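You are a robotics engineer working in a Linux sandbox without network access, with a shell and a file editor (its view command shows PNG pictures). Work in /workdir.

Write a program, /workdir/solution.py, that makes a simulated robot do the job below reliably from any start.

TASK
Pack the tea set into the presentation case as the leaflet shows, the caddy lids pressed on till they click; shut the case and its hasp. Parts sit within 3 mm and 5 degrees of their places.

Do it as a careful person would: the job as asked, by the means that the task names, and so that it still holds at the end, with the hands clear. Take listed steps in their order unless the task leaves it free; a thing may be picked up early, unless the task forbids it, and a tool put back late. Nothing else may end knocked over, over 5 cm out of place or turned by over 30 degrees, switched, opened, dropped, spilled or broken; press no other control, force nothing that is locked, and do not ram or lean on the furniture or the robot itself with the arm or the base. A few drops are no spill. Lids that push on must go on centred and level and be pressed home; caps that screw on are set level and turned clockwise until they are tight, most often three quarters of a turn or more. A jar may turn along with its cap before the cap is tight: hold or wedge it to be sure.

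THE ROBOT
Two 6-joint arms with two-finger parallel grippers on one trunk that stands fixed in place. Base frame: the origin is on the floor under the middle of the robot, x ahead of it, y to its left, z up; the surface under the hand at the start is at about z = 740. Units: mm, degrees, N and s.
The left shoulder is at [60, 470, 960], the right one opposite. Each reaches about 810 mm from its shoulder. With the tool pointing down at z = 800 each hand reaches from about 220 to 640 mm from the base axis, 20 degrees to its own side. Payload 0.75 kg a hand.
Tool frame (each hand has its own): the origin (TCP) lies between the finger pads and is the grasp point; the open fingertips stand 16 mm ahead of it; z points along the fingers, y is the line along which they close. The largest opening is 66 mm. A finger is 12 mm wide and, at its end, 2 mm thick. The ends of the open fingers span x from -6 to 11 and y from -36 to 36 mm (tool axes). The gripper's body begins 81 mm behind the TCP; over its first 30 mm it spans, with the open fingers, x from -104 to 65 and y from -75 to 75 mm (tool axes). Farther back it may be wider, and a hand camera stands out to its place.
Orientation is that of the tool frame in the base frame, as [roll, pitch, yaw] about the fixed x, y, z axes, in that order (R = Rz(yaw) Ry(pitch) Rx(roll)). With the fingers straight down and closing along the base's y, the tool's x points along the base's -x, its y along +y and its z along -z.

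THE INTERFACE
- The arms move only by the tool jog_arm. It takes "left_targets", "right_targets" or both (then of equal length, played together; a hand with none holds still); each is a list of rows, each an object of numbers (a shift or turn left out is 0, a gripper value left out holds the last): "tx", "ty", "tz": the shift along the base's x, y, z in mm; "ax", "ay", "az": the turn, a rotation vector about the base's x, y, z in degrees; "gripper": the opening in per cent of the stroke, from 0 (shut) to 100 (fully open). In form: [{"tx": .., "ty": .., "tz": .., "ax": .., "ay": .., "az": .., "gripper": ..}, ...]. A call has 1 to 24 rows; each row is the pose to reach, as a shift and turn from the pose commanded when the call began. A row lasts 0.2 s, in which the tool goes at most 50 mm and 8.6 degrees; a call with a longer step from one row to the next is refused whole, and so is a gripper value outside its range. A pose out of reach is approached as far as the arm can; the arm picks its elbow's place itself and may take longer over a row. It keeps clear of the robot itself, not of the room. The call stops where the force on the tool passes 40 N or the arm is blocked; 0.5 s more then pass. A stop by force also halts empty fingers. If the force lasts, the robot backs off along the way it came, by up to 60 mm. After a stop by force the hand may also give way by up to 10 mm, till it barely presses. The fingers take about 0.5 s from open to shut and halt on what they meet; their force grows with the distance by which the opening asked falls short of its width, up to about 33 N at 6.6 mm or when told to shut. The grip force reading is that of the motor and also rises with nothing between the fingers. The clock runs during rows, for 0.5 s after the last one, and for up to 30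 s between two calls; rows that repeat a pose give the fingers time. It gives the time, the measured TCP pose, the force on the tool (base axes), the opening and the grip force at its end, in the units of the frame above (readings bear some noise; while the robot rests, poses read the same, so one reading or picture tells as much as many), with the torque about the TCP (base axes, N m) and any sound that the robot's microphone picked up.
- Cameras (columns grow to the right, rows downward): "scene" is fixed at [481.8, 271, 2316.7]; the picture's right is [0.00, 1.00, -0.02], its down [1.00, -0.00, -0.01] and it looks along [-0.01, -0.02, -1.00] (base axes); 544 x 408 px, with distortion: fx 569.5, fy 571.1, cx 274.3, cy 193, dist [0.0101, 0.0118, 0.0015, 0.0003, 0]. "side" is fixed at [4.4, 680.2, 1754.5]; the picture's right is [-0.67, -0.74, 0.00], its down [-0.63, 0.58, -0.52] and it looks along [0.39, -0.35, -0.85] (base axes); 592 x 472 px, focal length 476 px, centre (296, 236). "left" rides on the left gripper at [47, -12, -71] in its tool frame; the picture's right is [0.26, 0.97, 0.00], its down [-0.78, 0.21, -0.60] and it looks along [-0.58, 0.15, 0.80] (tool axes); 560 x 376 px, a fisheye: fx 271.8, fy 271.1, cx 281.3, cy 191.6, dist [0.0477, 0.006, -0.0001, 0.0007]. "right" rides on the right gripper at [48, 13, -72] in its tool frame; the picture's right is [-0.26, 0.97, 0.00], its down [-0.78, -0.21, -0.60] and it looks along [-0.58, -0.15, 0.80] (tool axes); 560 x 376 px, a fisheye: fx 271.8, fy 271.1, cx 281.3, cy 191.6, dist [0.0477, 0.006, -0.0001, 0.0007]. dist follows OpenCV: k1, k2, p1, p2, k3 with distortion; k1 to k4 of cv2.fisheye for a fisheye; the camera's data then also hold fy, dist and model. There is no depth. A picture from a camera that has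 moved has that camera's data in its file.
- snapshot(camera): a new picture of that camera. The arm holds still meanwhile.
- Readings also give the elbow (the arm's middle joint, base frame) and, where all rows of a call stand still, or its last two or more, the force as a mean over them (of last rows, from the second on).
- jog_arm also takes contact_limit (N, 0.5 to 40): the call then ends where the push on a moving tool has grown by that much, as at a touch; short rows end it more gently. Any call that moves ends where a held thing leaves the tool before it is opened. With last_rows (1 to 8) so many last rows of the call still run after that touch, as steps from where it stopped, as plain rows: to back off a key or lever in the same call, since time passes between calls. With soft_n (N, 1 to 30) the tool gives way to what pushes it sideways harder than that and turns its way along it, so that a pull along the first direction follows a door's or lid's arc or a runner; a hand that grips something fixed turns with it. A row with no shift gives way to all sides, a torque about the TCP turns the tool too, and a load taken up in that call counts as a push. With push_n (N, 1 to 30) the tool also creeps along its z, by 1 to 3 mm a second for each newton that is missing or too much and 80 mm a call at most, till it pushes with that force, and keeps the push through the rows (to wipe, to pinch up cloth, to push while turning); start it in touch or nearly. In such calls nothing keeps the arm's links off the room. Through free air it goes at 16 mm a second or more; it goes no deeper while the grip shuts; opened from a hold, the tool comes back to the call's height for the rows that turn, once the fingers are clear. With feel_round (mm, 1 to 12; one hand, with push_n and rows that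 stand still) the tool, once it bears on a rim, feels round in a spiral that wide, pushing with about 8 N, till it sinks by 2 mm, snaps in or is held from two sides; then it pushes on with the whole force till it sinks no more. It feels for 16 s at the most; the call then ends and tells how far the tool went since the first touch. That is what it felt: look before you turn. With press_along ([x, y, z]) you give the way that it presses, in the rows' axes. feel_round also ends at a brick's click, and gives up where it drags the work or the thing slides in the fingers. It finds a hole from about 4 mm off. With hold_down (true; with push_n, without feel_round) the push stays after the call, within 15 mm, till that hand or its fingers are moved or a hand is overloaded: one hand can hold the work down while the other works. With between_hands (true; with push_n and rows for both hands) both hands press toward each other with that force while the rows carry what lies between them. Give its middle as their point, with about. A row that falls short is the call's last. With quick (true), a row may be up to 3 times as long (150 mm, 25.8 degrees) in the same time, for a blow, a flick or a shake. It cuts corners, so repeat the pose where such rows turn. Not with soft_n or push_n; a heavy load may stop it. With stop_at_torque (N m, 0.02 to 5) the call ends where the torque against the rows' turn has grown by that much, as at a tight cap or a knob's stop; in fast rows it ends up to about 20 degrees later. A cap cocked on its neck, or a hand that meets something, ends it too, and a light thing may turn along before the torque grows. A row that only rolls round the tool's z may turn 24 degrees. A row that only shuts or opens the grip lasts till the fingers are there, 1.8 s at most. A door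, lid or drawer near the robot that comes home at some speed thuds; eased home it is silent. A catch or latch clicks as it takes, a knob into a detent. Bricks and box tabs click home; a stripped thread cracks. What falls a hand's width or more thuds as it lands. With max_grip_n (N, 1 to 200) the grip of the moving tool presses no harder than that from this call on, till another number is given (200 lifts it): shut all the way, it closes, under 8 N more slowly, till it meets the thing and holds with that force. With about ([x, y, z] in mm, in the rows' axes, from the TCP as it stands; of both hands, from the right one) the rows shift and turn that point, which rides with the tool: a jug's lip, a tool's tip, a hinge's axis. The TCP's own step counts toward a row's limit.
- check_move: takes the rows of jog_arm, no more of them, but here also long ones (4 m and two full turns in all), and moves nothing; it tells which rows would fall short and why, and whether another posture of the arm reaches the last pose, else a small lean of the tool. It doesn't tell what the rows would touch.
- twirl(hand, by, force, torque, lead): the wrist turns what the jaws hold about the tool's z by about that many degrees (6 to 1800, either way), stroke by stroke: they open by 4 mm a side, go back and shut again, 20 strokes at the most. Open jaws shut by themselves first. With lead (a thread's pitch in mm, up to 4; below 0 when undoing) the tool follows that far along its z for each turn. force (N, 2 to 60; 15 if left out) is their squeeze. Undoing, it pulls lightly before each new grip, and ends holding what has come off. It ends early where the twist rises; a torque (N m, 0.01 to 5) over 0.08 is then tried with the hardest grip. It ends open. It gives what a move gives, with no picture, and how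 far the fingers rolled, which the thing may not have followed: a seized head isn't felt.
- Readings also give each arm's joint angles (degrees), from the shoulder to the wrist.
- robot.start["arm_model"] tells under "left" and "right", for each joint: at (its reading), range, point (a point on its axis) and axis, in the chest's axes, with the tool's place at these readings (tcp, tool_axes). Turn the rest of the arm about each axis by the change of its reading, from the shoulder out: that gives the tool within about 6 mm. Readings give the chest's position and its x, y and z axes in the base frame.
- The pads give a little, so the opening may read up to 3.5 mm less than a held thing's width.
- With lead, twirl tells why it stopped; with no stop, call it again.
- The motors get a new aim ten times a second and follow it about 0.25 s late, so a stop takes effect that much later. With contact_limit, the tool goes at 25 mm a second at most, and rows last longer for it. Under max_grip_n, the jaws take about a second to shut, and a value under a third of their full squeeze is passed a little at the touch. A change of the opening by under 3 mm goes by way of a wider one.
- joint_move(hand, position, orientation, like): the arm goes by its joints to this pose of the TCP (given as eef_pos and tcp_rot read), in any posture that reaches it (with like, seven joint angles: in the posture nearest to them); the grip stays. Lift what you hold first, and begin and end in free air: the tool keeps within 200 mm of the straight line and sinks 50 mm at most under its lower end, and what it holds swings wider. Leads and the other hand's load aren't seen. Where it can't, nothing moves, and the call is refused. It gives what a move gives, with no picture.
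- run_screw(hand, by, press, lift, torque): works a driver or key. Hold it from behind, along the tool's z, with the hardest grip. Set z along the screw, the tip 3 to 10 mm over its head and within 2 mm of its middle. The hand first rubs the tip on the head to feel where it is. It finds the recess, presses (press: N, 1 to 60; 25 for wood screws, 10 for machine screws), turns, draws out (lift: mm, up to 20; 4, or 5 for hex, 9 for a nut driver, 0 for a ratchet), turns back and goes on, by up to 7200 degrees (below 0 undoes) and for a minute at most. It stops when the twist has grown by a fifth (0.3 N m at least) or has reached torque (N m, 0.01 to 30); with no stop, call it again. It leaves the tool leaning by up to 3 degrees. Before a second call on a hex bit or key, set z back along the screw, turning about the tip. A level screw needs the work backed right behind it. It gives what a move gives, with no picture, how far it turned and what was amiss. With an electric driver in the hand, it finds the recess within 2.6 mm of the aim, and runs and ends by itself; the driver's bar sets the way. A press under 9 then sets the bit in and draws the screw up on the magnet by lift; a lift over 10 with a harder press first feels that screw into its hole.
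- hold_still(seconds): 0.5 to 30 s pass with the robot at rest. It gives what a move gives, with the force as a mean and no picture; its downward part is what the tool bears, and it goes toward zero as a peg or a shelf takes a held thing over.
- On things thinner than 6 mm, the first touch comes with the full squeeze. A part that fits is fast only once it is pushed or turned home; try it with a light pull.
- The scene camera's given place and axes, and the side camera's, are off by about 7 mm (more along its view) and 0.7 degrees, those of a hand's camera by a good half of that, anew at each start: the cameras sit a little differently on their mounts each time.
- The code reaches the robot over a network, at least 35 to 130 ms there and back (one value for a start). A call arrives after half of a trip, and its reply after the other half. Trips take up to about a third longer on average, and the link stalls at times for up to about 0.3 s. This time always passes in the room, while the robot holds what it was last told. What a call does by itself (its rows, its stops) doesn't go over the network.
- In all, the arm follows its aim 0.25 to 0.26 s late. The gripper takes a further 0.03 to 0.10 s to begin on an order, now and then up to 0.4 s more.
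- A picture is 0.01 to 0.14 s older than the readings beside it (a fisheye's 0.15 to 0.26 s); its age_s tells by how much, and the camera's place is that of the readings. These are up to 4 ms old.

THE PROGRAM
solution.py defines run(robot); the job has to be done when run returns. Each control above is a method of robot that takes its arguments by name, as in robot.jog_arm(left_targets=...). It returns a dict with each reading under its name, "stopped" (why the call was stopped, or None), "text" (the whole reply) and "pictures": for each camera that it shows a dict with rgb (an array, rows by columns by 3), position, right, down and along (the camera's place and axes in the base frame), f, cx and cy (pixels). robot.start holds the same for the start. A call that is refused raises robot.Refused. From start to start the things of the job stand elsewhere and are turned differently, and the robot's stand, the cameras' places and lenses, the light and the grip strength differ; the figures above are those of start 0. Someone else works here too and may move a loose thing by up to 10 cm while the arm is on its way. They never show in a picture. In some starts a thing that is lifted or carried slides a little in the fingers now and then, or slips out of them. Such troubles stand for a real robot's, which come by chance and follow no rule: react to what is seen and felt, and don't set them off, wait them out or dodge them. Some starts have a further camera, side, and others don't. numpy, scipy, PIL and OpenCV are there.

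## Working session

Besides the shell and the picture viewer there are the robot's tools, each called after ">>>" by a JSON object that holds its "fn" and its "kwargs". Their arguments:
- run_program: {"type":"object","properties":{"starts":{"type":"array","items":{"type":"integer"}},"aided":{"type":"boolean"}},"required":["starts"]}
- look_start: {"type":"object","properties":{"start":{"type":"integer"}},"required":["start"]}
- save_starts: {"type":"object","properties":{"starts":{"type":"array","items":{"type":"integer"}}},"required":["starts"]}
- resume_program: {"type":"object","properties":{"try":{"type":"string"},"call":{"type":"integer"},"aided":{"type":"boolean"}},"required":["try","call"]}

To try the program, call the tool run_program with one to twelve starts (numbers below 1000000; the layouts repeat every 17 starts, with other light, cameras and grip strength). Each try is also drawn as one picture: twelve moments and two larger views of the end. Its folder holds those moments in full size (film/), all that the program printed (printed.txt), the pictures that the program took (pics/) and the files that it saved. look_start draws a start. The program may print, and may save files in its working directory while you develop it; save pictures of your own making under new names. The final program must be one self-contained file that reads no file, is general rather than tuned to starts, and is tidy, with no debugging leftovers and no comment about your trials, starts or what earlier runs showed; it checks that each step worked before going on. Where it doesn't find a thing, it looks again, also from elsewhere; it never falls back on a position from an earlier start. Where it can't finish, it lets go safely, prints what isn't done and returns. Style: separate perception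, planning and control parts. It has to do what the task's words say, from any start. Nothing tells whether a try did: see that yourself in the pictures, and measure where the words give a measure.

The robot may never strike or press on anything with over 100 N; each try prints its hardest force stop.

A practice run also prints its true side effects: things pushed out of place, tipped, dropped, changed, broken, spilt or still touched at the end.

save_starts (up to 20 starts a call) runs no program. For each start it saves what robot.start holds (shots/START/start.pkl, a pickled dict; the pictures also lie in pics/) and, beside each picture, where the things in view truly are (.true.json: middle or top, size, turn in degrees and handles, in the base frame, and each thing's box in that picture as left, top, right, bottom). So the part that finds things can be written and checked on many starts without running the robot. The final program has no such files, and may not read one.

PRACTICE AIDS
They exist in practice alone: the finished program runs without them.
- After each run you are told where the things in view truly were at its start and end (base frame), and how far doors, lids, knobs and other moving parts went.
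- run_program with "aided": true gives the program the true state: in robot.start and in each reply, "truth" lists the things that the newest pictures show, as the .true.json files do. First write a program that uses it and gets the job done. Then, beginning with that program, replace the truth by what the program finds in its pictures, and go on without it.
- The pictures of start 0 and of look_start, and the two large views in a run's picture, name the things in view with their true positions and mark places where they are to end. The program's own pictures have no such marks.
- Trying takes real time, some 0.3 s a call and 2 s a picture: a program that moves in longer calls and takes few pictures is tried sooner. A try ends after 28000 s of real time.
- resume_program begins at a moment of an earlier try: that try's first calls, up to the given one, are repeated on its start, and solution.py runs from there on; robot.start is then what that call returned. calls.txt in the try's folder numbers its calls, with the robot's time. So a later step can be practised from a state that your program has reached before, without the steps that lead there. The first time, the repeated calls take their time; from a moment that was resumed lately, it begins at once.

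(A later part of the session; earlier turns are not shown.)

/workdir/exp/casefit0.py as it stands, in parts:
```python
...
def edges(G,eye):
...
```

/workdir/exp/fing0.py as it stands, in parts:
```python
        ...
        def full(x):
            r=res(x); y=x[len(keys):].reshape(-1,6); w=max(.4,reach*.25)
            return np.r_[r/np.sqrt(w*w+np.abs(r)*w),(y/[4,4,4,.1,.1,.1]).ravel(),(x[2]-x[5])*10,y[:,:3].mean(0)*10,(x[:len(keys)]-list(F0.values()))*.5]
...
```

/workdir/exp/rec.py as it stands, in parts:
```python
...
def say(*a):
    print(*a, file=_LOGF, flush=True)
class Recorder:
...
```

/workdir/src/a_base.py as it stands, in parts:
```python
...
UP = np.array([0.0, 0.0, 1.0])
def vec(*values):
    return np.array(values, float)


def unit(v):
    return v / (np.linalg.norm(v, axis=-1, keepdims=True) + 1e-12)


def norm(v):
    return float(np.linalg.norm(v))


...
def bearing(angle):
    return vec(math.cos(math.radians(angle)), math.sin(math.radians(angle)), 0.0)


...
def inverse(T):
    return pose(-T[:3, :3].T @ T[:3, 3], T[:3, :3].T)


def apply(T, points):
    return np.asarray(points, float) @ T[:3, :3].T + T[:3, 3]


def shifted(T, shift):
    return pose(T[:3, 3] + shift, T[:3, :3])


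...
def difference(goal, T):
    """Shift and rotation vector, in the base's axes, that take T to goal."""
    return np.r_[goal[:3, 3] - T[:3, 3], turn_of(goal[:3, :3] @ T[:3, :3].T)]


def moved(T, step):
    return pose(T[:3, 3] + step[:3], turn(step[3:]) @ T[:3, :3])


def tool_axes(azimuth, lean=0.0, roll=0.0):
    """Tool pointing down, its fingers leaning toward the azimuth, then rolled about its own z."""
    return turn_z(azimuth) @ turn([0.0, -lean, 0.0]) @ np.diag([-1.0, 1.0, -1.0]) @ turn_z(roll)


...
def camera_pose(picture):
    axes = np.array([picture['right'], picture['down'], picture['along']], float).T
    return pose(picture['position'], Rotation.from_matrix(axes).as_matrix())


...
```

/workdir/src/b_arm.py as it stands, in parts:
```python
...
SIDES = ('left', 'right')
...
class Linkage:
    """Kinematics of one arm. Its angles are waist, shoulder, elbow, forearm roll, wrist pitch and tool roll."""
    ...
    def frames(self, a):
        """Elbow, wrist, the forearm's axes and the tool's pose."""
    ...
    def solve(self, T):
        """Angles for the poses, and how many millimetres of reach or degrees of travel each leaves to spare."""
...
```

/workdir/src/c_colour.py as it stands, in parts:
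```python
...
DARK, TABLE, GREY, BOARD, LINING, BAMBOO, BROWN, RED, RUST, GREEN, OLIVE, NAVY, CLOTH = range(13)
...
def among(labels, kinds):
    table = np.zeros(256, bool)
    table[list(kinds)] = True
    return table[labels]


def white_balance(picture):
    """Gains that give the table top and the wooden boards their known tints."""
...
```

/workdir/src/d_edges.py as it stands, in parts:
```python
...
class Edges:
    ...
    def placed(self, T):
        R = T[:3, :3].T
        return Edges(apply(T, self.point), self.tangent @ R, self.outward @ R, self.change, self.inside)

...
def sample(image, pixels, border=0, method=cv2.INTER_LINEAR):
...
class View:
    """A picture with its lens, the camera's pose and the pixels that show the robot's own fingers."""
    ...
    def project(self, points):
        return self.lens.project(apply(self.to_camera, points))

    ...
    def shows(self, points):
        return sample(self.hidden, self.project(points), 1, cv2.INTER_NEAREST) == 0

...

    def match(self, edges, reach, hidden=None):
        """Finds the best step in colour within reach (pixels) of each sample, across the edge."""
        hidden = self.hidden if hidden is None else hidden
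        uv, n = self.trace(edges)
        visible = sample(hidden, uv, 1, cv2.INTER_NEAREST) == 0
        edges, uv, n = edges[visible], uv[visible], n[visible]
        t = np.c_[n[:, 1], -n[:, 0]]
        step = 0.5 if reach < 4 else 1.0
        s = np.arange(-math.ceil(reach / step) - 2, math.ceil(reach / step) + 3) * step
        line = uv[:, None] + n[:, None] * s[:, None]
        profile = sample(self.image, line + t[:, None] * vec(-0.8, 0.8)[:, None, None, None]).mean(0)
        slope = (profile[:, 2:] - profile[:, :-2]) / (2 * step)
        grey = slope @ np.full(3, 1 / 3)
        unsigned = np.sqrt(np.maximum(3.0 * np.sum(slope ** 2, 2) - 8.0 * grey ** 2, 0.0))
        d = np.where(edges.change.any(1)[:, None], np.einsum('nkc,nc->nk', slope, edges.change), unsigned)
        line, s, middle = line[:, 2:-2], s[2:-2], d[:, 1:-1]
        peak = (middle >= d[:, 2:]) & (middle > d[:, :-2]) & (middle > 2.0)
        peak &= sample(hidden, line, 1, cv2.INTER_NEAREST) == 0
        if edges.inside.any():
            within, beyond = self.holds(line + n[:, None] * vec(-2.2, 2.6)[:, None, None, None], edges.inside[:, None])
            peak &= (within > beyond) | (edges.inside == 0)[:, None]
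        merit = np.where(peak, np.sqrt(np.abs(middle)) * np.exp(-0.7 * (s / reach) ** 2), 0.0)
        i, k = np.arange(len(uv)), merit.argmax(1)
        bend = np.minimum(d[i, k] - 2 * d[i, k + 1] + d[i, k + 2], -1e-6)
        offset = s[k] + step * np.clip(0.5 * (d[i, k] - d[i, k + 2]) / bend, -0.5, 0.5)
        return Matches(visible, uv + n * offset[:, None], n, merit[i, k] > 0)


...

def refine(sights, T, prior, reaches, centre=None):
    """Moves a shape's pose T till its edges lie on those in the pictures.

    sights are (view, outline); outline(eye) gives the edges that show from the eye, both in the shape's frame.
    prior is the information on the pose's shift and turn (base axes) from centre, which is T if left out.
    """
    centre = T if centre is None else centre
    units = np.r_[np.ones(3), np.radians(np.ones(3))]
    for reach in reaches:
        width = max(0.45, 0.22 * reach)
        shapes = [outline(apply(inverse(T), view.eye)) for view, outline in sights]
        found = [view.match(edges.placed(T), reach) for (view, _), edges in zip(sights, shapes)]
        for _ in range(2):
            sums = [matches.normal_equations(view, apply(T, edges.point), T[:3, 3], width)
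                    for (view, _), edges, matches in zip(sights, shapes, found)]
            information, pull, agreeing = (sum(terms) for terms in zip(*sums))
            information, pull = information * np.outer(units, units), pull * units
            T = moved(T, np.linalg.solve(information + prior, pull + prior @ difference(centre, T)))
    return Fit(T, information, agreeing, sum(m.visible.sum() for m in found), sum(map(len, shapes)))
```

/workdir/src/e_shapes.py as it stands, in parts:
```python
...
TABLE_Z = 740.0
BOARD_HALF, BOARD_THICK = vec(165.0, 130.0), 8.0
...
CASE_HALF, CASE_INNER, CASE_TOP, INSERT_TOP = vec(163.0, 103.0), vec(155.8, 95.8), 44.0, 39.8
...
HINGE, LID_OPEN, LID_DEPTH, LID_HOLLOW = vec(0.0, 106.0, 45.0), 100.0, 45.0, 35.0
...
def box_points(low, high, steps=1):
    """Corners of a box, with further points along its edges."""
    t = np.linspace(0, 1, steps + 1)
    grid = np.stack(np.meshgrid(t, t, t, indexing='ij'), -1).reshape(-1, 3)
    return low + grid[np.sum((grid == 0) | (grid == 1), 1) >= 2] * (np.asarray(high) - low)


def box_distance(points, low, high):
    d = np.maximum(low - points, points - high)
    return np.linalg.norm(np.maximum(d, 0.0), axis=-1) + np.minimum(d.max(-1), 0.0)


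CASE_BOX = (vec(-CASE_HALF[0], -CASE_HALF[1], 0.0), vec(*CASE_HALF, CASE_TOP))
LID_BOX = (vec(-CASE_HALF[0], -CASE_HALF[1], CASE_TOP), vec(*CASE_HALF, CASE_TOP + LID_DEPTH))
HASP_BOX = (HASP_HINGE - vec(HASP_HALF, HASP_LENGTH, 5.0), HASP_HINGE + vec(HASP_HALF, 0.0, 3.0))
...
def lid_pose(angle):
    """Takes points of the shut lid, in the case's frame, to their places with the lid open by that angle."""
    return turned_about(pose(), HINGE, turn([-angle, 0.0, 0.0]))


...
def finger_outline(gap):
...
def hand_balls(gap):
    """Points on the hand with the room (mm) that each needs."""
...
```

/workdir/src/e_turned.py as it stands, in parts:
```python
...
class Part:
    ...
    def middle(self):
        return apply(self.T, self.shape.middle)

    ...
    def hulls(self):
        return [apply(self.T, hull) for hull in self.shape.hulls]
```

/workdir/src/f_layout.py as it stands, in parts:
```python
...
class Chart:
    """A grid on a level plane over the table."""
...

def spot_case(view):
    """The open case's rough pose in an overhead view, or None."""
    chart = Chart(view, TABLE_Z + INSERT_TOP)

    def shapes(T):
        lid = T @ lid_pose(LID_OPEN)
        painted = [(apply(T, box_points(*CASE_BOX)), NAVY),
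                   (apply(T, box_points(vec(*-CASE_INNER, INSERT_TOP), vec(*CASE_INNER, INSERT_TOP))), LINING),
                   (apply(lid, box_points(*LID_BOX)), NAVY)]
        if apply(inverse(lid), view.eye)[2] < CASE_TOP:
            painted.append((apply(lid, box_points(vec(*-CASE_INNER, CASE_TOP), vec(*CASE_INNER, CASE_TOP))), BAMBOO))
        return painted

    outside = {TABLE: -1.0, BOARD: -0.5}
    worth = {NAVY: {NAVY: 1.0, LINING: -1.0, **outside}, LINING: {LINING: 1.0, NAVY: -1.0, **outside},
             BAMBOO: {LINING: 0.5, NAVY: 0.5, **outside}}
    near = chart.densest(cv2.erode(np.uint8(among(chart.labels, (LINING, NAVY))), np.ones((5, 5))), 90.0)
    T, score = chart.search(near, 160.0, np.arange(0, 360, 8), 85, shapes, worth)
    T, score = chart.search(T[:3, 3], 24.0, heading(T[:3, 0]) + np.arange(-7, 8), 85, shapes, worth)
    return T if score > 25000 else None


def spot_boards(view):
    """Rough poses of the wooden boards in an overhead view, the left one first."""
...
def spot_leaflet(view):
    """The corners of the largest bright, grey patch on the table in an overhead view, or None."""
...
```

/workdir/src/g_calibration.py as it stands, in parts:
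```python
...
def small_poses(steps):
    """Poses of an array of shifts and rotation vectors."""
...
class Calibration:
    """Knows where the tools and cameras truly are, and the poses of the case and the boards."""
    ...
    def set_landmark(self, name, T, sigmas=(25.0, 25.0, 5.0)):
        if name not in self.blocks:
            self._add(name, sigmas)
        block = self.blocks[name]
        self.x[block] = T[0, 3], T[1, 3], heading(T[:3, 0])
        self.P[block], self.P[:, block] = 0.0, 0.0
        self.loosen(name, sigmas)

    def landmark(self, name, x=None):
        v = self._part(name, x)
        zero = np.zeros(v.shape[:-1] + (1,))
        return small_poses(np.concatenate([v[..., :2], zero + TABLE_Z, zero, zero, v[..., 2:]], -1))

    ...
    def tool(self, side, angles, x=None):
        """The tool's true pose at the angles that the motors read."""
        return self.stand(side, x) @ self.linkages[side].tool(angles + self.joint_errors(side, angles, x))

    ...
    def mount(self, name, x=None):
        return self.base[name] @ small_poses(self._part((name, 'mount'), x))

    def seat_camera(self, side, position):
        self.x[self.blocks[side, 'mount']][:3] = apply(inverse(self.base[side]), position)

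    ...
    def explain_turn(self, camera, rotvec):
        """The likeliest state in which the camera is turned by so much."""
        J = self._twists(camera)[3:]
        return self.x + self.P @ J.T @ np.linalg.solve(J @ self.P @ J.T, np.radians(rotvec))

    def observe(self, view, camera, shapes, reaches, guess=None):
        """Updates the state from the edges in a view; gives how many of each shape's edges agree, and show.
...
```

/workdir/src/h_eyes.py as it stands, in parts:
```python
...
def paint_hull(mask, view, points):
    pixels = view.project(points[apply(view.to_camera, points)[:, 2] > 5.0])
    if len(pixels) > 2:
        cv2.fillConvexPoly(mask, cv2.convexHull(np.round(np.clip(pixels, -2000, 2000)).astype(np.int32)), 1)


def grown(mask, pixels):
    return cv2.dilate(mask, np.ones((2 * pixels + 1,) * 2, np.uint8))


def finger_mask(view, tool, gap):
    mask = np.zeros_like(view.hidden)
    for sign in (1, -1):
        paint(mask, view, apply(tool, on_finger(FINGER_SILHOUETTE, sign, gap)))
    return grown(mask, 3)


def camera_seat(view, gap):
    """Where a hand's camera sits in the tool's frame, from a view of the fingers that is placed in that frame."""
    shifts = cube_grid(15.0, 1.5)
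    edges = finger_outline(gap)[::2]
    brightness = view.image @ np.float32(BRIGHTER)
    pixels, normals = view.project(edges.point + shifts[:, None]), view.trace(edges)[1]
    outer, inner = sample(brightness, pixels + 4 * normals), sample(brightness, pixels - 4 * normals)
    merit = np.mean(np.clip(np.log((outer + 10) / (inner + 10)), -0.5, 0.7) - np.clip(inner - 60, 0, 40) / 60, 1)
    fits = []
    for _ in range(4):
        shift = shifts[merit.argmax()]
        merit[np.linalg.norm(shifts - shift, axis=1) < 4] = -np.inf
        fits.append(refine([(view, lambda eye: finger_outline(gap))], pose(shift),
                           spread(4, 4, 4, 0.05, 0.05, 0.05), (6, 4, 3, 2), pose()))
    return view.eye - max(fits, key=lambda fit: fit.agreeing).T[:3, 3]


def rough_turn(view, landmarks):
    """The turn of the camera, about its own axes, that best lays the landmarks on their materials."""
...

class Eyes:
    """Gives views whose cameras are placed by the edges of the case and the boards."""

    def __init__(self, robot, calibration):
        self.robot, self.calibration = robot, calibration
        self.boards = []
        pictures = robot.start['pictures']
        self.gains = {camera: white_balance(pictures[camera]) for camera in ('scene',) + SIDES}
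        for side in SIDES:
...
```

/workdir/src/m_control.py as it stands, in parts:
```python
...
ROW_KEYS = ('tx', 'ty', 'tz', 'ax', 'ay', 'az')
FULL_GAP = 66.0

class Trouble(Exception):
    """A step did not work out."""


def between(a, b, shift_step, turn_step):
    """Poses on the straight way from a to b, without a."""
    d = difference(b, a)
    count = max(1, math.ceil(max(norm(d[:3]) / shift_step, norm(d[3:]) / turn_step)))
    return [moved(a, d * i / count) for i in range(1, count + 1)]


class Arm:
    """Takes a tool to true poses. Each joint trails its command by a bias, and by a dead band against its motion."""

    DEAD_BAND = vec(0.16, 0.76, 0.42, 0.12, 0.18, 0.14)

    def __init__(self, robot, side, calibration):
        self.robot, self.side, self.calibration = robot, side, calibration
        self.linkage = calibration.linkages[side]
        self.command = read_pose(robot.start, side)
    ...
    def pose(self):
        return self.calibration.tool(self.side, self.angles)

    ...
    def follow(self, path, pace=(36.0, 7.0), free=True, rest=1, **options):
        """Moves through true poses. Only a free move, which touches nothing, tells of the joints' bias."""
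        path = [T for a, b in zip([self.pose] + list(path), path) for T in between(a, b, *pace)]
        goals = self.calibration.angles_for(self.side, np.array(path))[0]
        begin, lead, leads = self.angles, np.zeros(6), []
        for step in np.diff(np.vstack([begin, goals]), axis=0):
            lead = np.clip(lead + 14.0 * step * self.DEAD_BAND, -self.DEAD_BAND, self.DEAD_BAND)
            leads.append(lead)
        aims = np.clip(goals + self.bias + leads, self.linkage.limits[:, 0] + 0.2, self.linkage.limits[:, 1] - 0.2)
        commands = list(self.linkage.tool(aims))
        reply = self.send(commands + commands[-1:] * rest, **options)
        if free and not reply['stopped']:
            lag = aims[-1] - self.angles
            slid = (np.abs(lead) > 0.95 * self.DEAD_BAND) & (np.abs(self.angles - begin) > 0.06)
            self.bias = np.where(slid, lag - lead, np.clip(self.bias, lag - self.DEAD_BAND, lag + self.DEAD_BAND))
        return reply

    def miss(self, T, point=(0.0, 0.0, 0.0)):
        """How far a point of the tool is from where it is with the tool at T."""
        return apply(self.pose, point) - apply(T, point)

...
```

```bash
cd /workdir; cat > src/i_world.py <<'E'

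# ======================================================================
# Perception: what stands where
# ======================================================================

class Solid:
    """An obstacle: a distance function in the frame T, and points that enclose it."""

    def __init__(self, T, distance, points):
        self.to_own, self.distance = inverse(T), distance
        points = apply(T, points)
        self.low, self.high = points.min(0), points.max(0)


def block(low, high, T=np.eye(4)):
    low, high = vec(*low), vec(*high)
    return Solid(T, lambda points: box_distance(points, low, high), box_points(low, high))


def leaning_board(corners):
    """The leaflet as an obstacle: it stands on the near side of its outline and leans back."""
    along = np.roll(corners, -1, 0) - corners
    normals = unit(np.cross(along, UP))
    normals *= np.sign(np.sum(normals * (corners - corners.mean(0)), 1))[:, None]
    normals[:, 2] = 0.3 * np.maximum(-normals[:, 0], 0.0)
    offsets = np.sum(normals * corners, 1) + 10.0
    return Solid(pose(), lambda points: np.max(points @ normals.T - offsets, -1),
                 np.vstack([corners - 20.0, corners + vec(20, 20, 320)]))


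class World:
    """The case, the boards, the leaflet and the parts, as far as they have been seen."""

    def __init__(self, calibration):
        self.calibration = calibration
        self.board_names, self.leaflet, self.parts = [], None, []
        self.lid_angle = LID_OPEN
        self.middle = None

    @property
    def case(self):
        return self.calibration.landmark('case')

    @property
    def lid(self):
        return self.case @ lid_pose(self.lid_angle)

    @property
    def boards(self):
        return [self.calibration.landmark(name) for name in self.board_names]

    def landmarks(self):
        return {name: self.calibration.landmark(name) for name in ['case'] + self.board_names}

    def survey_from_above(self, view):
        """Finds the case, the boards and the leaflet afresh in an overhead view."""
        case, boards = spot_case(view, self.lid_angle), spot_boards(view)
        if case is None or len(boards) < 2:
            return False
        self.board_names = ['left board', 'right board']
        for name, T in zip(['case'] + self.board_names, [case] + boards):
            self.calibration.set_landmark(name, T)
        self.leaflet = spot_leaflet(view)
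        self.middle = (boards[0][:3, 3] + boards[1][:3, 3]) / 2
        return True

    def in_work_area(self, points):
        offset = points - self.middle
        inside = (offset[..., 0] > -230) & (offset[..., 0] < 400) & (offset[..., 1] > -595) & (offset[..., 1] < 575)
        if self.leaflet is not None:
            inside &= leaning_board(self.leaflet).distance(points) > 0
        return inside

    def over_case(self, points, margin=0.0):
        return np.all(np.abs(apply(inverse(self.case), points)[..., :2]) < CASE_HALF + margin, -1)

    def ground(self, points):
        """The height of what lies under the points: the table, a board or the case's insert."""
        height = np.full(np.shape(points)[:-1], TABLE_Z)
        for T in self.boards:
            height[np.all(np.abs(apply(inverse(T), points)[..., :2]) < BOARD_HALF, -1)] += BOARD_THICK
        return np.where(self.over_case(points), TABLE_Z + INSERT_TOP, height)

    def dropped(self, shape, T):
        """The pose at which the shape, lowered straight, meets the ground."""
        points = apply(T, shape.body)
        return shifted(T, UP * np.max(self.ground(points) - points[:, 2]))

    def case_hulls(self):
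        return [apply(self.case, box_points(*CASE_BOX, 6)), apply(self.lid, box_points(*LID_BOX, 6))]

    def covers(self):
        """Convex things that may hide the landmarks."""
        return [hull for part in self.parts for hull in part.hulls()]

    def furniture(self):
        """The table, the boards, the robot's stand, the wall shelf at the table's right end, and the leaflet."""
        x, y = self.middle[:2]
        solids = [block((x - 225, -1500, 0), (1500, 1500, TABLE_Z)), block((-300, -700, 0), (200, 700, 885)),
                  block((x - 305, -1500, 1240), (1500, y - 690, 2000)),
                  block((x - 200, -1500, 0), (1500, y - 600, TABLE_Z + 35))]
        solids += [Solid(T, board_distance, box_points(vec(*-BOARD_HALF, 0), vec(*BOARD_HALF, BOARD_THICK)))
                   for T in self.boards]
        return solids + ([] if self.leaflet is None else [leaning_board(self.leaflet)])

    def case_solids(self):
        return [Solid(self.case, case_distance, box_points(*CASE_BOX)),
                Solid(self.lid, lid_distance, np.vstack([box_points(*LID_BOX), box_points(*HASP_BOX)]))]

    def part_solids(self, but=()):
        return [Solid(part.T, part.shape.distance, np.vstack(part.shape.hulls))
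                for part in self.parts if part not in but]

    def solids(self, but=()):
        return self.furniture() + self.case_solids() + self.part_solids(but)

    def hidden_at(self, view, point, but=()):
        """The pixels in which something may hide a part at the point."""
        mask = np.zeros_like(view.hidden)
        case, lid = self.case_hulls()
        if not self.over_case(point, 10.0):
            ahead = point + np.linspace(0, 1, 40)[:, None] * (view.eye - point)
            for solid, hull in zip(self.case_solids(), (case, lid)):
                if solid.distance(apply(solid.to_own, ahead)).min() < 30.0 and self.behind(view, point, solid):
                    paint_hull(mask, view, hull)
        sight = unit(point - view.eye)
        for part in self.parts:
            offset = part.middle - point
            if part not in but and offset @ sight < -5.0 and norm(np.cross(offset, sight)) < 100.0:
                for hull in part.hulls():
                    paint_hull(mask, view, hull)
        return grown(mask, 2) | view.hidden

    @staticmethod
    def behind(view, point, solid):
        """Whether the way from the point to the camera leads toward the solid."""
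        here, nearer = solid.distance(apply(solid.to_own, [point, point + 20.0 * unit(view.eye - point)]))
        return nearer < here + 3.0
E
cat > src/k_plan.py <<'E'

# ======================================================================
# Planning: room for the arm, routes and viewpoints
# ======================================================================

FULL_GAP = 66.0
FAR = 40.0


class Trouble(Exception):
    """A step did not work out."""


def between(a, b, shift_step, turn_step):
    """Poses on the straight way from a to b, without a."""
    d = difference(b, a)
    count = max(1, math.ceil(max(norm(d[:3]) / shift_step, norm(d[3:]) / turn_step)))
    return [moved(a, d * i / count) for i in range(1, count + 1)]


def room_of(points, radii, solids):
    """For each row of balls, the least distance to the solids, up to FAR."""
    room = np.full(points.shape[:-1], FAR)
    radii = np.broadcast_to(radii, room.shape)
    reach = FAR + radii.max()
    low, high = points.min(1) - reach, points.max(1) + reach
    for solid in solids:
        near = np.flatnonzero(np.all((low < solid.high) & (high > solid.low), 1))
        if len(near):
            room[near] = np.minimum(room[near], solid.distance(apply(solid.to_own, points[near])) - radii[near])
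    return room.min(1)


def arm_room(linkage, poses, balls, solids):
    """The room that the arm, and the balls that ride with its tool, have at each pose; far below 0 out of reach."""
    poses = np.asarray(poses)
    angles, spare = linkage.solve(poses)
    room = np.full(len(poses), -1000.0)
    within = spare > 0
    if within.any():
        elbow, wrist = linkage.frames(angles[within])[:2]
        links = elbow[:, None] + np.linspace(0, 0.85, 6)[:, None] * (wrist - elbow)[:, None]
        hand = balls[:, :3] @ np.swapaxes(poses[within, :3, :3], 1, 2) + poses[within, None, :3, 3]
        room[within] = np.minimum(room_of(links, 45.0, solids), room_of(hand, balls[:, 3], solids))
    return room


def swing(linkage, a, b):
    """Poses from a to b, without a, as the joints turn evenly."""
    begin, end = linkage.solve(np.array([a, b]))[0]
    count = max(1, math.ceil(max(norm(a[:3, 3] - b[:3, 3]) / 25.0, np.abs(end - begin).max() / 6.0)))
    return list(linkage.tool(np.linspace(begin, end, count + 1)[1:]))


def raised(linkage, T, level, pull):
    """The pose lifted to the level and drawn toward the shoulder, by more where it would be out of reach."""
    inward = -bearing(linkage.azimuth(T[:3, 3]))
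    for more in range(0, 200, 15):
        via = shifted(T, UP * max(level - T[2, 3], 0.0) + inward * (pull + more))
        if linkage.solve(via)[1] > 0.5:
            return via
    return T


def plan_route(linkage, start, goal, balls, solids, margin=12.0):
    """The lowest way between two poses that keeps the margin, or as much of it as its ends allow; or None."""
    end_room = arm_room(linkage, [start, goal], balls, solids)
    if end_room[1] < -100:
        return None
    end_room[0] = max(end_room[0], -100)
    lowest = min(start[2, 3], goal[2, 3])
    options = [(lift, pulls) for lift in (0, 20, 45, 70, 100, 140, 190, 250, 310)
               for pulls in ((0, 0), (70, 70), (0, 110), (110, 0), (160, 160))]
    for lift, pulls in sorted(options, key=lambda option: option[0] + 0.6 * sum(option[1])):
        first, second = (raised(linkage, T, lowest + lift, pull) if lift or pull else T
                         for T, pull in zip((start, goal), pulls))
        legs = [between(start, first, 15.0, 6.0), swing(linkage, first, second), between(second, goal, 15.0, 6.0)]
        poses = np.array([T for leg in legs for T in leg])
        from_ends = np.array([np.linalg.norm(poses[:, :3, 3] - T[:3, 3], axis=1) for T in (start, goal)])
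        needed = np.minimum(margin, np.min(end_room[:, None] + 0.15 * from_ends, 0) - 1.0)
        room = arm_room(linkage, poses, balls, solids)
        if end_room[0] <= -100:
            room[from_ends[0] < 20.0] = FAR
        if np.all(room > np.maximum(needed, -50.0)):
            return [first] * (2 if first is not start else 0) + legs[1] + [second, goal] * (second is not goal)
    return None


def crosses_box(T, box, eyes, points):
    """For each eye and point, whether the line between them runs through the box."""
    a, b = apply(inverse(T), eyes)[:, None], apply(inverse(T), points)[None]
    d = b - a + 1e-9
    first, second = (box[0] - a) / d, (box[1] - a) / d
    enter, leave = np.minimum(first, second).max(-1), np.maximum(first, second).min(-1)
    return (enter < leave) & (leave > 0) & (enter < 1)


def sight_quality(world, blank, cameras, points):
    """How well each camera pose shows each point (0 to 1); blank is a view that tells which pixels are hidden."""
    eyes = cameras[:, :3, 3]
    offsets = points - eyes[:, None]
    distance = np.linalg.norm(offsets, axis=-1)
    free = sample(blank.inset, blank.lens.project(offsets @ cameras[:, :3, :3]), 0.0)
    quality = np.clip(free * distance / blank.lens.f[0] / 35.0, 0, 1) * np.clip(330.0 / distance, 0, 1) ** 2
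    quality *= np.clip((-offsets[..., 2] / distance - 0.5) / 0.2, 0, 1)
    quality[crosses_box(world.lid, LID_BOX, eyes, points)] = 0.0
    quality[crosses_box(world.case, CASE_BOX, eyes, points) & ~world.over_case(points)] = 0.0
    return quality


def viewpoints(linkage, heights):
    """Poses of the tool from which its camera looks down at the table."""
    poses = [pose(linkage.shoulder * vec(1, 1, 0) + distance * bearing(azimuth) + height * UP,
                  tool_axes(azimuth, lean, roll))
             for distance, lean in ((240, -8), (310, 0), (380, 0), (450, 0), (520, 5), (590, 15))
             for azimuth in range(-75, 76, 10) for height in heights for roll in (0, -55, 55)]
    return np.array([T for T in poses if T[0, 3] > 220])
E
python3 - <<'E'
s=open('/workdir/src/m_control.py').read()
a=s.index("FULL_GAP = 66.0"); b=s.index("class Arm:")
s=s[:a]+"\n\n"+s[b:]
s=s.replace('''            self.bias = np.where(slid, lag - lead, np.clip(self.bias, lag - self.DEAD_BAND, lag + self.DEAD_BAND))
''','''            seen = np.where(slid, lag - lead, np.clip(self.bias, lag - self.DEAD_BAND, lag + self.DEAD_BAND))
            self.bias += (seen - self.bias) * (0.85 if norm(self.angles - begin) > 15.0 else 0.5)
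''')
open('/workdir/src/m_control.py','w').write(s)
s=open('/workdir/src/f_layout.py').read()
s=s.replace('def spot_case(view):','def spot_case(view, lid_angle):').replace('lid_pose(LID_OPEN)','lid_pose(lid_angle)')
open('/workdir/src/f_layout.py','w').write(s)
s=open('/workdir/src/d_edges.py').read()
s=s.replace('''    sights are (view, outline); outline(eye) gives the edges that show from the eye, both in the shape's frame.
''','''    sights are (view, hidden pixels); outline(eye) gives the edges that show from the eye, in the shape's frame.
''').replace('def refine(sights, T, prior','def refine(outline, sights, T, prior').replace('''for view, outline in sights]
        found = [view.match(edges.placed(T), reach) for (view, _), edges in zip(sights, shapes)]''','''for view, _ in sights]
        found = [view.match(edges.placed(T), reach, hidden) for (view, hidden), edges in zip(sights, shapes)]''')
s=s.replace('''    def match(self, edges, reach, hidden=None):''','''    def match(self, edges, reach, hidden):''').replace('''        hidden = self.hidden if hidden is None else hidden
''','')
open('/workdir/src/d_edges.py','w').write(s)
s=open('/workdir/src/h_eyes.py').read()
s=s.replace('''refine([(view, lambda eye: finger_outline(gap))], pose(shift),''','''refine(lambda eye: finger_outline(gap), [(view, view.hidden)], pose(shift),''')
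s=s[:s.index('class Eyes:')]
open('/workdir/src/h_eyes.py','w').write(s.rstrip()+'\n')
E
cat > src/j_eyes.py <<'E'


class Eyes:
    """Takes pictures, and places their cameras by the edges of the case and the boards."""

    def __init__(self, robot, world):
        self.robot, self.world, self.calibration = robot, world, world.calibration
        pictures = robot.start['pictures']
        self.gains = {camera: white_balance(pictures[camera]) for camera in ('scene',) + SIDES}
        self.blank = {side: self._seat(side, pictures[side], robot.start[side + '_finger_gap']) for side in SIDES}

    def _seat(self, side, picture, gap):
        """Finds the camera's place on the hand; gives a view that knows how far each pixel is from being hidden."""
        calibration = self.calibration
        view = View(picture, calibration.mount(side))
        calibration.seat_camera(side, camera_seat(view, gap))
        calibration.observe(view, lambda x: calibration.mount(side, x),
                            [(lambda eye: finger_outline(gap), lambda x: small_poses(0 * x[..., :6]), view.hidden)], (2, 2))
        free = np.pad(1 - (view.hidden | finger_mask(view, pose(), FULL_GAP)), 1)
        view.inset = cv2.distanceTransform(free, cv2.DIST_L2, 3)[1:-1, 1:-1]
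        return view

    def _shapes(self, names, hidden):
        return [(case_outline if name == 'case' else board_outline,
                 lambda x, name=name: self.calibration.landmark(name, x), hidden) for name in names]

    def overhead(self, picture=None):
        picture = picture or self.robot.snapshot(camera='scene')['pictures']['scene']
        return View(picture, self.calibration.mount('scene'), self.gains['scene'])

    def find_landmarks(self):
        """Finds the case and the boards afresh from above; gives the view."""
        view = self.overhead()
        if not self.world.survey_from_above(view):
            raise Trouble('the case or a board is not in sight')
        self.calibration.observe(view, lambda x: self.calibration.mount('scene', x),
                                 self._shapes(self.world.landmarks(), view.hidden), (4, 3, 2, 2))
        return view

    def look(self, arm):
        """A view from the arm's camera."""
        calibration, side = self.calibration, arm.side
        picture = self.robot.snapshot(camera=side)['pictures'][side]
        arm.angles = angles = arm.linkage.solve(camera_pose(picture) @ inverse(calibration.base[side]))[0]

        def camera(x):
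            return calibration.tool(side, angles, x) @ calibration.mount(side, x)

        view = View(picture, camera(calibration.x), self.gains[side])
        view.hidden |= finger_mask(view, arm.pose, arm.gap)
        covered = np.zeros_like(view.hidden)
        for points in self.world.covers():
            paint_hull(covered, view, points)
        covered = grown(covered, 4) | view.hidden
        landmarks = self.world.landmarks()
        names, doubt = [], 0.0
        for name, (outline, place, _) in zip(landmarks, self._shapes(landmarks, covered)):
            points = apply(landmarks[name], outline(apply(inverse(landmarks[name]), view.eye)).point)
            points = points[view.shows(points)]
            if len(points) >= 6:
                names.append(name)
                doubt = max(doubt, calibration.doubt(view, camera, place, points[::4]))
        view.support = {}
        if names:
            guess = None
            if doubt > 12.0:
                guess = calibration.explain_turn(camera, view.T[:3, :3] @ rough_turn(view, landmarks))
            reaches = [reach for reach in (20, 14, 10, 7) if reach < 3 * doubt] + [5, 3, 2, 2]
            counts = calibration.observe(view, camera, self._shapes(names, covered), reaches, guess)
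            view.support = dict(zip(names, counts))
        view.tool, view.case = arm.pose, self.world.case
        return view
E
cat > src/n_rig.py <<'E'


class Rig:
    """Both arms, with their cameras, in the world."""

    def __init__(self, robot):
        self.robot = robot
        self.calibration = Calibration(robot.start, {side: Linkage(robot.start, side) for side in SIDES})
        self.world = World(self.calibration)
        self.eyes = Eyes(robot, self.world)
        self.arms = [Arm(robot, side, self.calibration) for side in SIDES]

    def other(self, arm):
        return self.arms[arm is self.arms[0]]

    def parking_pose(self, arm):
        y = self.world.middle[1]
        point = vec(330.0, max(y + 380.0, 430.0) if arm.side == 'left' else max(y - 480.0, -470.0), 960.0)
        return pose(point, tool_axes(arm.linkage.azimuth(point)))

    def solids_for(self, arm, but=()):
        """All that the arm has to keep clear of, the other hand as it is parked included."""
        return self.world.solids(but) + [block((-125, -80, -240), (65, 80, 20), self.parking_pose(self.other(arm)))]

    def is_parked(self, arm):
        return norm(arm.miss(self.parking_pose(arm))) < 30.0

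    def park(self, arm):
        if not self.is_parked(arm):
            idle = block((-125, -80, -240), (65, 80, 20), self.other(arm).pose)
            self._go(arm, self.parking_pose(arm), hand_balls(FULL_GAP), self.world.solids() + [idle], gap=FULL_GAP)

    def travel(self, arm, goal, **options):
        """Takes the empty hand to a pose, after the other one has made way."""
        self.park(self.other(arm))
        self._go(arm, goal, hand_balls(max(arm.gap, options.get('gap', 0.0))), self.solids_for(arm), **options)

    def _go(self, arm, goal, balls, solids, **options):
        for margin in (12.0, 5.0):
            route = plan_route(arm.linkage, arm.pose, goal, balls, solids, margin)
            if route is not None:
                stopped = arm.follow(route, rest=2, **options)['stopped']
                if stopped:
                    raise Trouble('the %s arm was stopped on its way: %s' % (arm.side, stopped))
                return
        raise Trouble('the %s arm finds no free way' % arm.side)

    def get_bearings(self):
        """Moves the hands aside and finds the case and the boards; gives the view from above."""
        if not self.world.survey_from_above(self.eyes.overhead(self.robot.start['pictures']['scene'])):
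            raise Trouble('the case or a board is not in sight')
        for arm in self.arms:
            self.park(arm)
        return self.eyes.find_landmarks()

    def survey(self, points, need, heights=(930.0, 1000.0), most=16):
        """Takes views till each point has been shown as well as it needs; gives the views."""
        options = []
        for arm in self.arms:
            poses = viewpoints(arm.linkage, heights)
            poses = poses[arm_room(arm.linkage, poses, hand_balls(FULL_GAP), self.solids_for(arm)) > 25.0]
            cameras = poses @ self.calibration.mount(arm.side)
            qualities = [sight_quality(self.world, self.eyes.blank[arm.side], cameras[i:i + 100], points)
                         for i in range(0, len(poses), 100)]
            options += [(arm, T, quality) for T, quality in zip(poses, np.concatenate(qualities))]
        qualities = np.array([option[2] for option in options])
        places = np.array([option[1][:3, 3] for option in options])
        chosen, need, enough = [], np.array(need, float), 0.015 * np.sum(need)
        while len(chosen) < most:
            gains = np.minimum(qualities, need) @ np.minimum(need, 1.5)
            if gains.max() < enough:
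                break
            best = gains.argmax()
            chosen.append(options[best][:2])
            need = np.maximum(need - qualities[best], 0.0)
            nearby = np.linalg.norm(places - places[best], axis=1) < 90.0
            qualities[nearby] *= np.where(qualities[best] > 0.2, 0.2, 1.0)
        views = []
        for arm in sorted(self.arms, key=self.is_parked):
            poses = [T for owner, T in chosen if owner is arm]
            while poses:
                nearest = np.argmin([norm(arm.linkage.solve(T)[0] - arm.angles) for T in poses])
                self.travel(arm, poses.pop(nearest), gap=FULL_GAP)
                views.append(self.eyes.look(arm))
        for view in views:
            view.place(self.world.case @ inverse(view.case) @ view.T)
        return views

    def busy_points(self, view):
        """Points of the work area that an overhead view does not show to be bare."""
        chart = Chart(view, TABLE_Z + 15.0)
        busy = np.uint8(~among(chart.labels, (TABLE, BOARD)))
        busy = cv2.dilate(cv2.morphologyEx(busy, cv2.MORPH_OPEN, np.ones((3, 3))), np.ones((5, 5)))
        points = chart.points[::5, ::5][busy[::5, ::5] > 0]
        return points[self.world.in_work_area(points) & ~self.world.over_case(points, 15.0)]
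E
cat > exp/e8.py <<'E'

def run(robot):
    robot = Recorder(robot); t0 = time.process_time()
    rig = Rig(robot); top = rig.get_bearings(); pts = rig.busy_points(top); say(len(pts), time.process_time() - t0)
    views = rig.survey(pts, np.full(len(pts), 2.0))
    for v in views: say(v.tool[:3, 3], {k: np.round(x).tolist() for k, x in v.support.items()})
    say(time.process_time() - t0)
E
./build exp/rec.py exp/e8.py
```

```text
1710 solution.py
```

>>> {"fn": "run_program", "kwargs": {"starts": [0,16], "aided": true}}

```text
start 0: the program ran to its end; ended at 63 s after 30 calls; force stops 0; side effects: none; picture: runs/011_start0/film.png
truly, at the start (base frame, mm): presentation case middle [495.0, 180.0, 762.0], turned -9.0 degrees; teapot middle [343.0, 543.0, 773.0], turned -90.0 degrees; infuser middle [256.0, 389.0, 757.0], turned 88.0 degrees; teapot lid middle [622.0, 674.0, 752.0], turned -16.0 degrees; pitcher middle [424.0, 557.0, 773.0], turned -70.0 degrees; tea sieve middle [494.0, 405.0, 757.0], turned 65.0 degrees; red caddy middle [580.0, 601.0, 777.0], turned -177.0 degrees; green caddy middle [595.0, 396.0, 777.0], turned -166.0 degrees; bamboo saucer middle [328.0, -13.0, 754.0], turned -47.0 degrees; flowered cup middle [619.0, 2.0, 757.0], turned 177.0 degrees; bamboo saucer middle [395.0, -332.0, 747.0], turned -3.0 degrees; flowered cup middle [570.0, -162.0, 765.0], turned -88.0 degrees; bamboo saucer middle [430.0, -61.0, 755.0], turned -90.0 degrees; flowered cup middle [401.0, -224.0, 765.0], turned -98.0 degrees; bamboo saucer middle [381.0, -142.0, 755.0], turned -2.0 degrees; flowered cup middle [684.0, -176.0, 757.0], turned -161.0 degrees
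truly, at the end (base frame, mm): presentation case middle [495.0, 180.0, 762.0], turned -9.0 degrees; teapot middle [343.0, 543.0, 773.0], turned -90.0 degrees; infuser middle [256.0, 389.0, 757.0], turned 88.0 degrees; teapot lid middle [622.0, 674.0, 752.0], turned -16.0 degrees; pitcher middle [424.0, 557.0, 773.0], turned -70.0 degrees; tea sieve middle [494.0, 405.0, 757.0], turned 65.0 degrees; red caddy middle [580.0, 601.0, 777.0], turned -177.0 degrees; green caddy middle [595.0, 396.0, 777.0], turned -166.0 degrees; bamboo saucer middle [328.0, -13.0, 754.0], turned -47.0 degrees; flowered cup middle [619.0, 2.0, 757.0], turned 177.0 degrees; bamboo saucer middle [395.0, -332.0, 747.0], turned -3.0 degrees; flowered cup middle [570.0, -162.0, 765.0], turned -88.0 degrees; bamboo saucer middle [430.0, -61.0, 755.0], turned -90.0 degrees; flowered cup middle [401.0, -224.0, 765.0], turned -98.0 degrees; bamboo saucer middle [381.0, -142.0, 755.0], turned -2.0 degrees; flowered cup middle [684.0, -176.0, 757.0], turned -161.0 degrees

start 16: the program ran to its end; ended at 57 s after 29 calls; force stops 0; side effects: none; picture: runs/011_start16/film.png
truly, at the start (base frame, mm): presentation case middle [651.0, -146.0, 762.0], turned -178.0 degrees; teapot middle [281.0, 314.0, 770.0], turned 99.0 degrees; infuser middle [321.0, -68.0, 756.0], turned -50.0 degrees; teapot lid middle [333.0, 217.0, 760.0], turned 6.0 degrees; pitcher middle [511.0, 318.0, 773.0], turned 63.0 degrees; tea sieve middle [329.0, 63.0, 757.0], turned -134.0 degrees; red caddy middle [481.0, 123.0, 777.0], turned 23.0 degrees; green caddy middle [621.0, 17.0, 769.0], turned -68.0 degrees; bamboo saucer middle [325.0, -162.0, 747.0], turned 98.0 degrees; flowered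 cup middle [548.0, -425.0, 765.0], turned -10.0 degrees; bamboo saucer middle [409.0, -631.0, 751.0], turned 66.0 degrees; flowered cup middle [781.0, -419.0, 757.0], turned -21.0 degrees; bamboo saucer middle [282.0, -528.0, 755.0], turned -49.0 degrees; flowered cup middle [296.0, -341.0, 765.0], turned -86.0 degrees; bamboo saucer middle [408.0, -513.0, 755.0], turned 172.0 degrees; flowered cup middle [529.0, -569.0, 765.0], turned 128.0 degrees
truly, at the end (base frame, mm): presentation case middle [651.0, -146.0, 762.0], turned -178.0 degrees; teapot middle [281.0, 314.0, 770.0], turned 99.0 degrees; infuser middle [321.0, -68.0, 756.0], turned -50.0 degrees; teapot lid middle [333.0, 217.0, 760.0], turned 6.0 degrees; pitcher middle [511.0, 318.0, 773.0], turned 63.0 degrees; tea sieve middle [329.0, 63.0, 757.0], turned -134.0 degrees; red caddy middle [481.0, 123.0, 777.0], turned 23.0 degrees; green caddy middle [621.0, 17.0, 769.0], turned -68.0 degrees; bamboo saucer middle [325.0, -162.0, 747.0], turned 98.0 degrees; flowered cup middle [548.0, -425.0, 765.0], turned -10.0 degrees; bamboo saucer middle [409.0, -631.0, 751.0], turned 66.0 degrees; flowered cup middle [781.0, -419.0, 757.0], turned -21.0 degrees; bamboo saucer middle [282.0, -528.0, 755.0], turned -49.0 degrees; flowered cup middle [296.0, -341.0, 765.0], turned -86.0 degrees; bamboo saucer middle [408.0, -513.0, 755.0], turned 172.0 degrees; flowered cup middle [529.0, -569.0, 765.0], turned 128.0 degrees
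```

```bash
cd /workdir; cut -c1-200 runs/011_start*/log.txt; tail -5 runs/011_start0/printed.txt
```

```text
411 4.182526622999999
[ 281.5  357.  1002.2] {'case': [239.0, 249.0], 'left board': [61.0, 95.0]}
[294.8 494.3 993.9] {'case': [62.0, 295.0], 'left board': [89.0, 95.0], 'right board': [20.0, 38.0]}
[443.6 435.3 998.4] {'case': [7.0, 233.0], 'left board': [67.0, 77.0], 'right board': [21.0, 33.0]}
[506.9 511.2 930.2] {'case': [0.0, 80.0], 'left board': [59.0, 70.0]}
[579.3 420.  997.8] {'case': [8.0, 186.0], 'left board': [39.0, 45.0]}
[397.1 -13.8 994.8] {'right board': [91.0, 105.0]}
[ 310.1  -65.9 1005.6] {'case': [151.0, 156.0], 'left board': [0.0, 16.0], 'right board': [92.0, 106.0]}
[ 438.2  439.1 1000.3] {'case': [0.0, 32.0], 'left board': [64.0, 90.0]}
[425.8 568.5 928.9] {'left board': [50.0, 56.0]}
[ 376.4 -254.5  996.4] {'case': [51.0, 52.0], 'right board': [92.0, 104.0]}
[ 495.  -354.   927.8] {'right board': [30.0, 30.0]}
[ 485.1 -166.9  997.3] {'case': [97.0, 99.0], 'right board': [68.0, 71.0]}
8.615226582
524 4.507853541
[282.9 149.4 994.9] {'left board': [85.0, 107.0]}
[321.4 105.4 926.5] {'case': [22.0, 26.0], 'left board': [94.0, 103.0]}
[248.2  58.7 999.3] {'case': [195.0, 231.0], 'left board': [83.0, 94.0], 'right board': [1.0, 12.0]}
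[543.3 133.5 927.3] {'case': [140.0, 157.0], 'left board': [39.0, 44.0]}
[ 300.6 -459.3 1002.8] {'case': [4.0, 32.0], 'right board': [92.0, 106.0]}
[ 255.4 -332.7 1000. ] {'case': [323.0, 352.0], 'left board': [27.0, 33.0], 'right board': [71.0, 89.0]}
[ 508.8 -430.6  991.5] {'case': [59.0, 127.0], 'right board': [57.0, 61.0]}
[ 576.7 -515.3  996.9] {'case': [4.0, 146.0], 'right board': [50.0, 50.0]}
[ 645.3 -519.3  928.1] {'case': [0.0, 68.0], 'right board': [28.0, 28.0]}
[ 646.4 -416.7 1000.3] {'case': [6.0, 165.0], 'right board': [9.0, 9.0]}
[ 531.3 -691.7  998.9] {'right board': [14.0, 18.0]}
[ 438.5 -503.9 1005.6] {'right board': [58.0, 69.0]}
8.370745916
```

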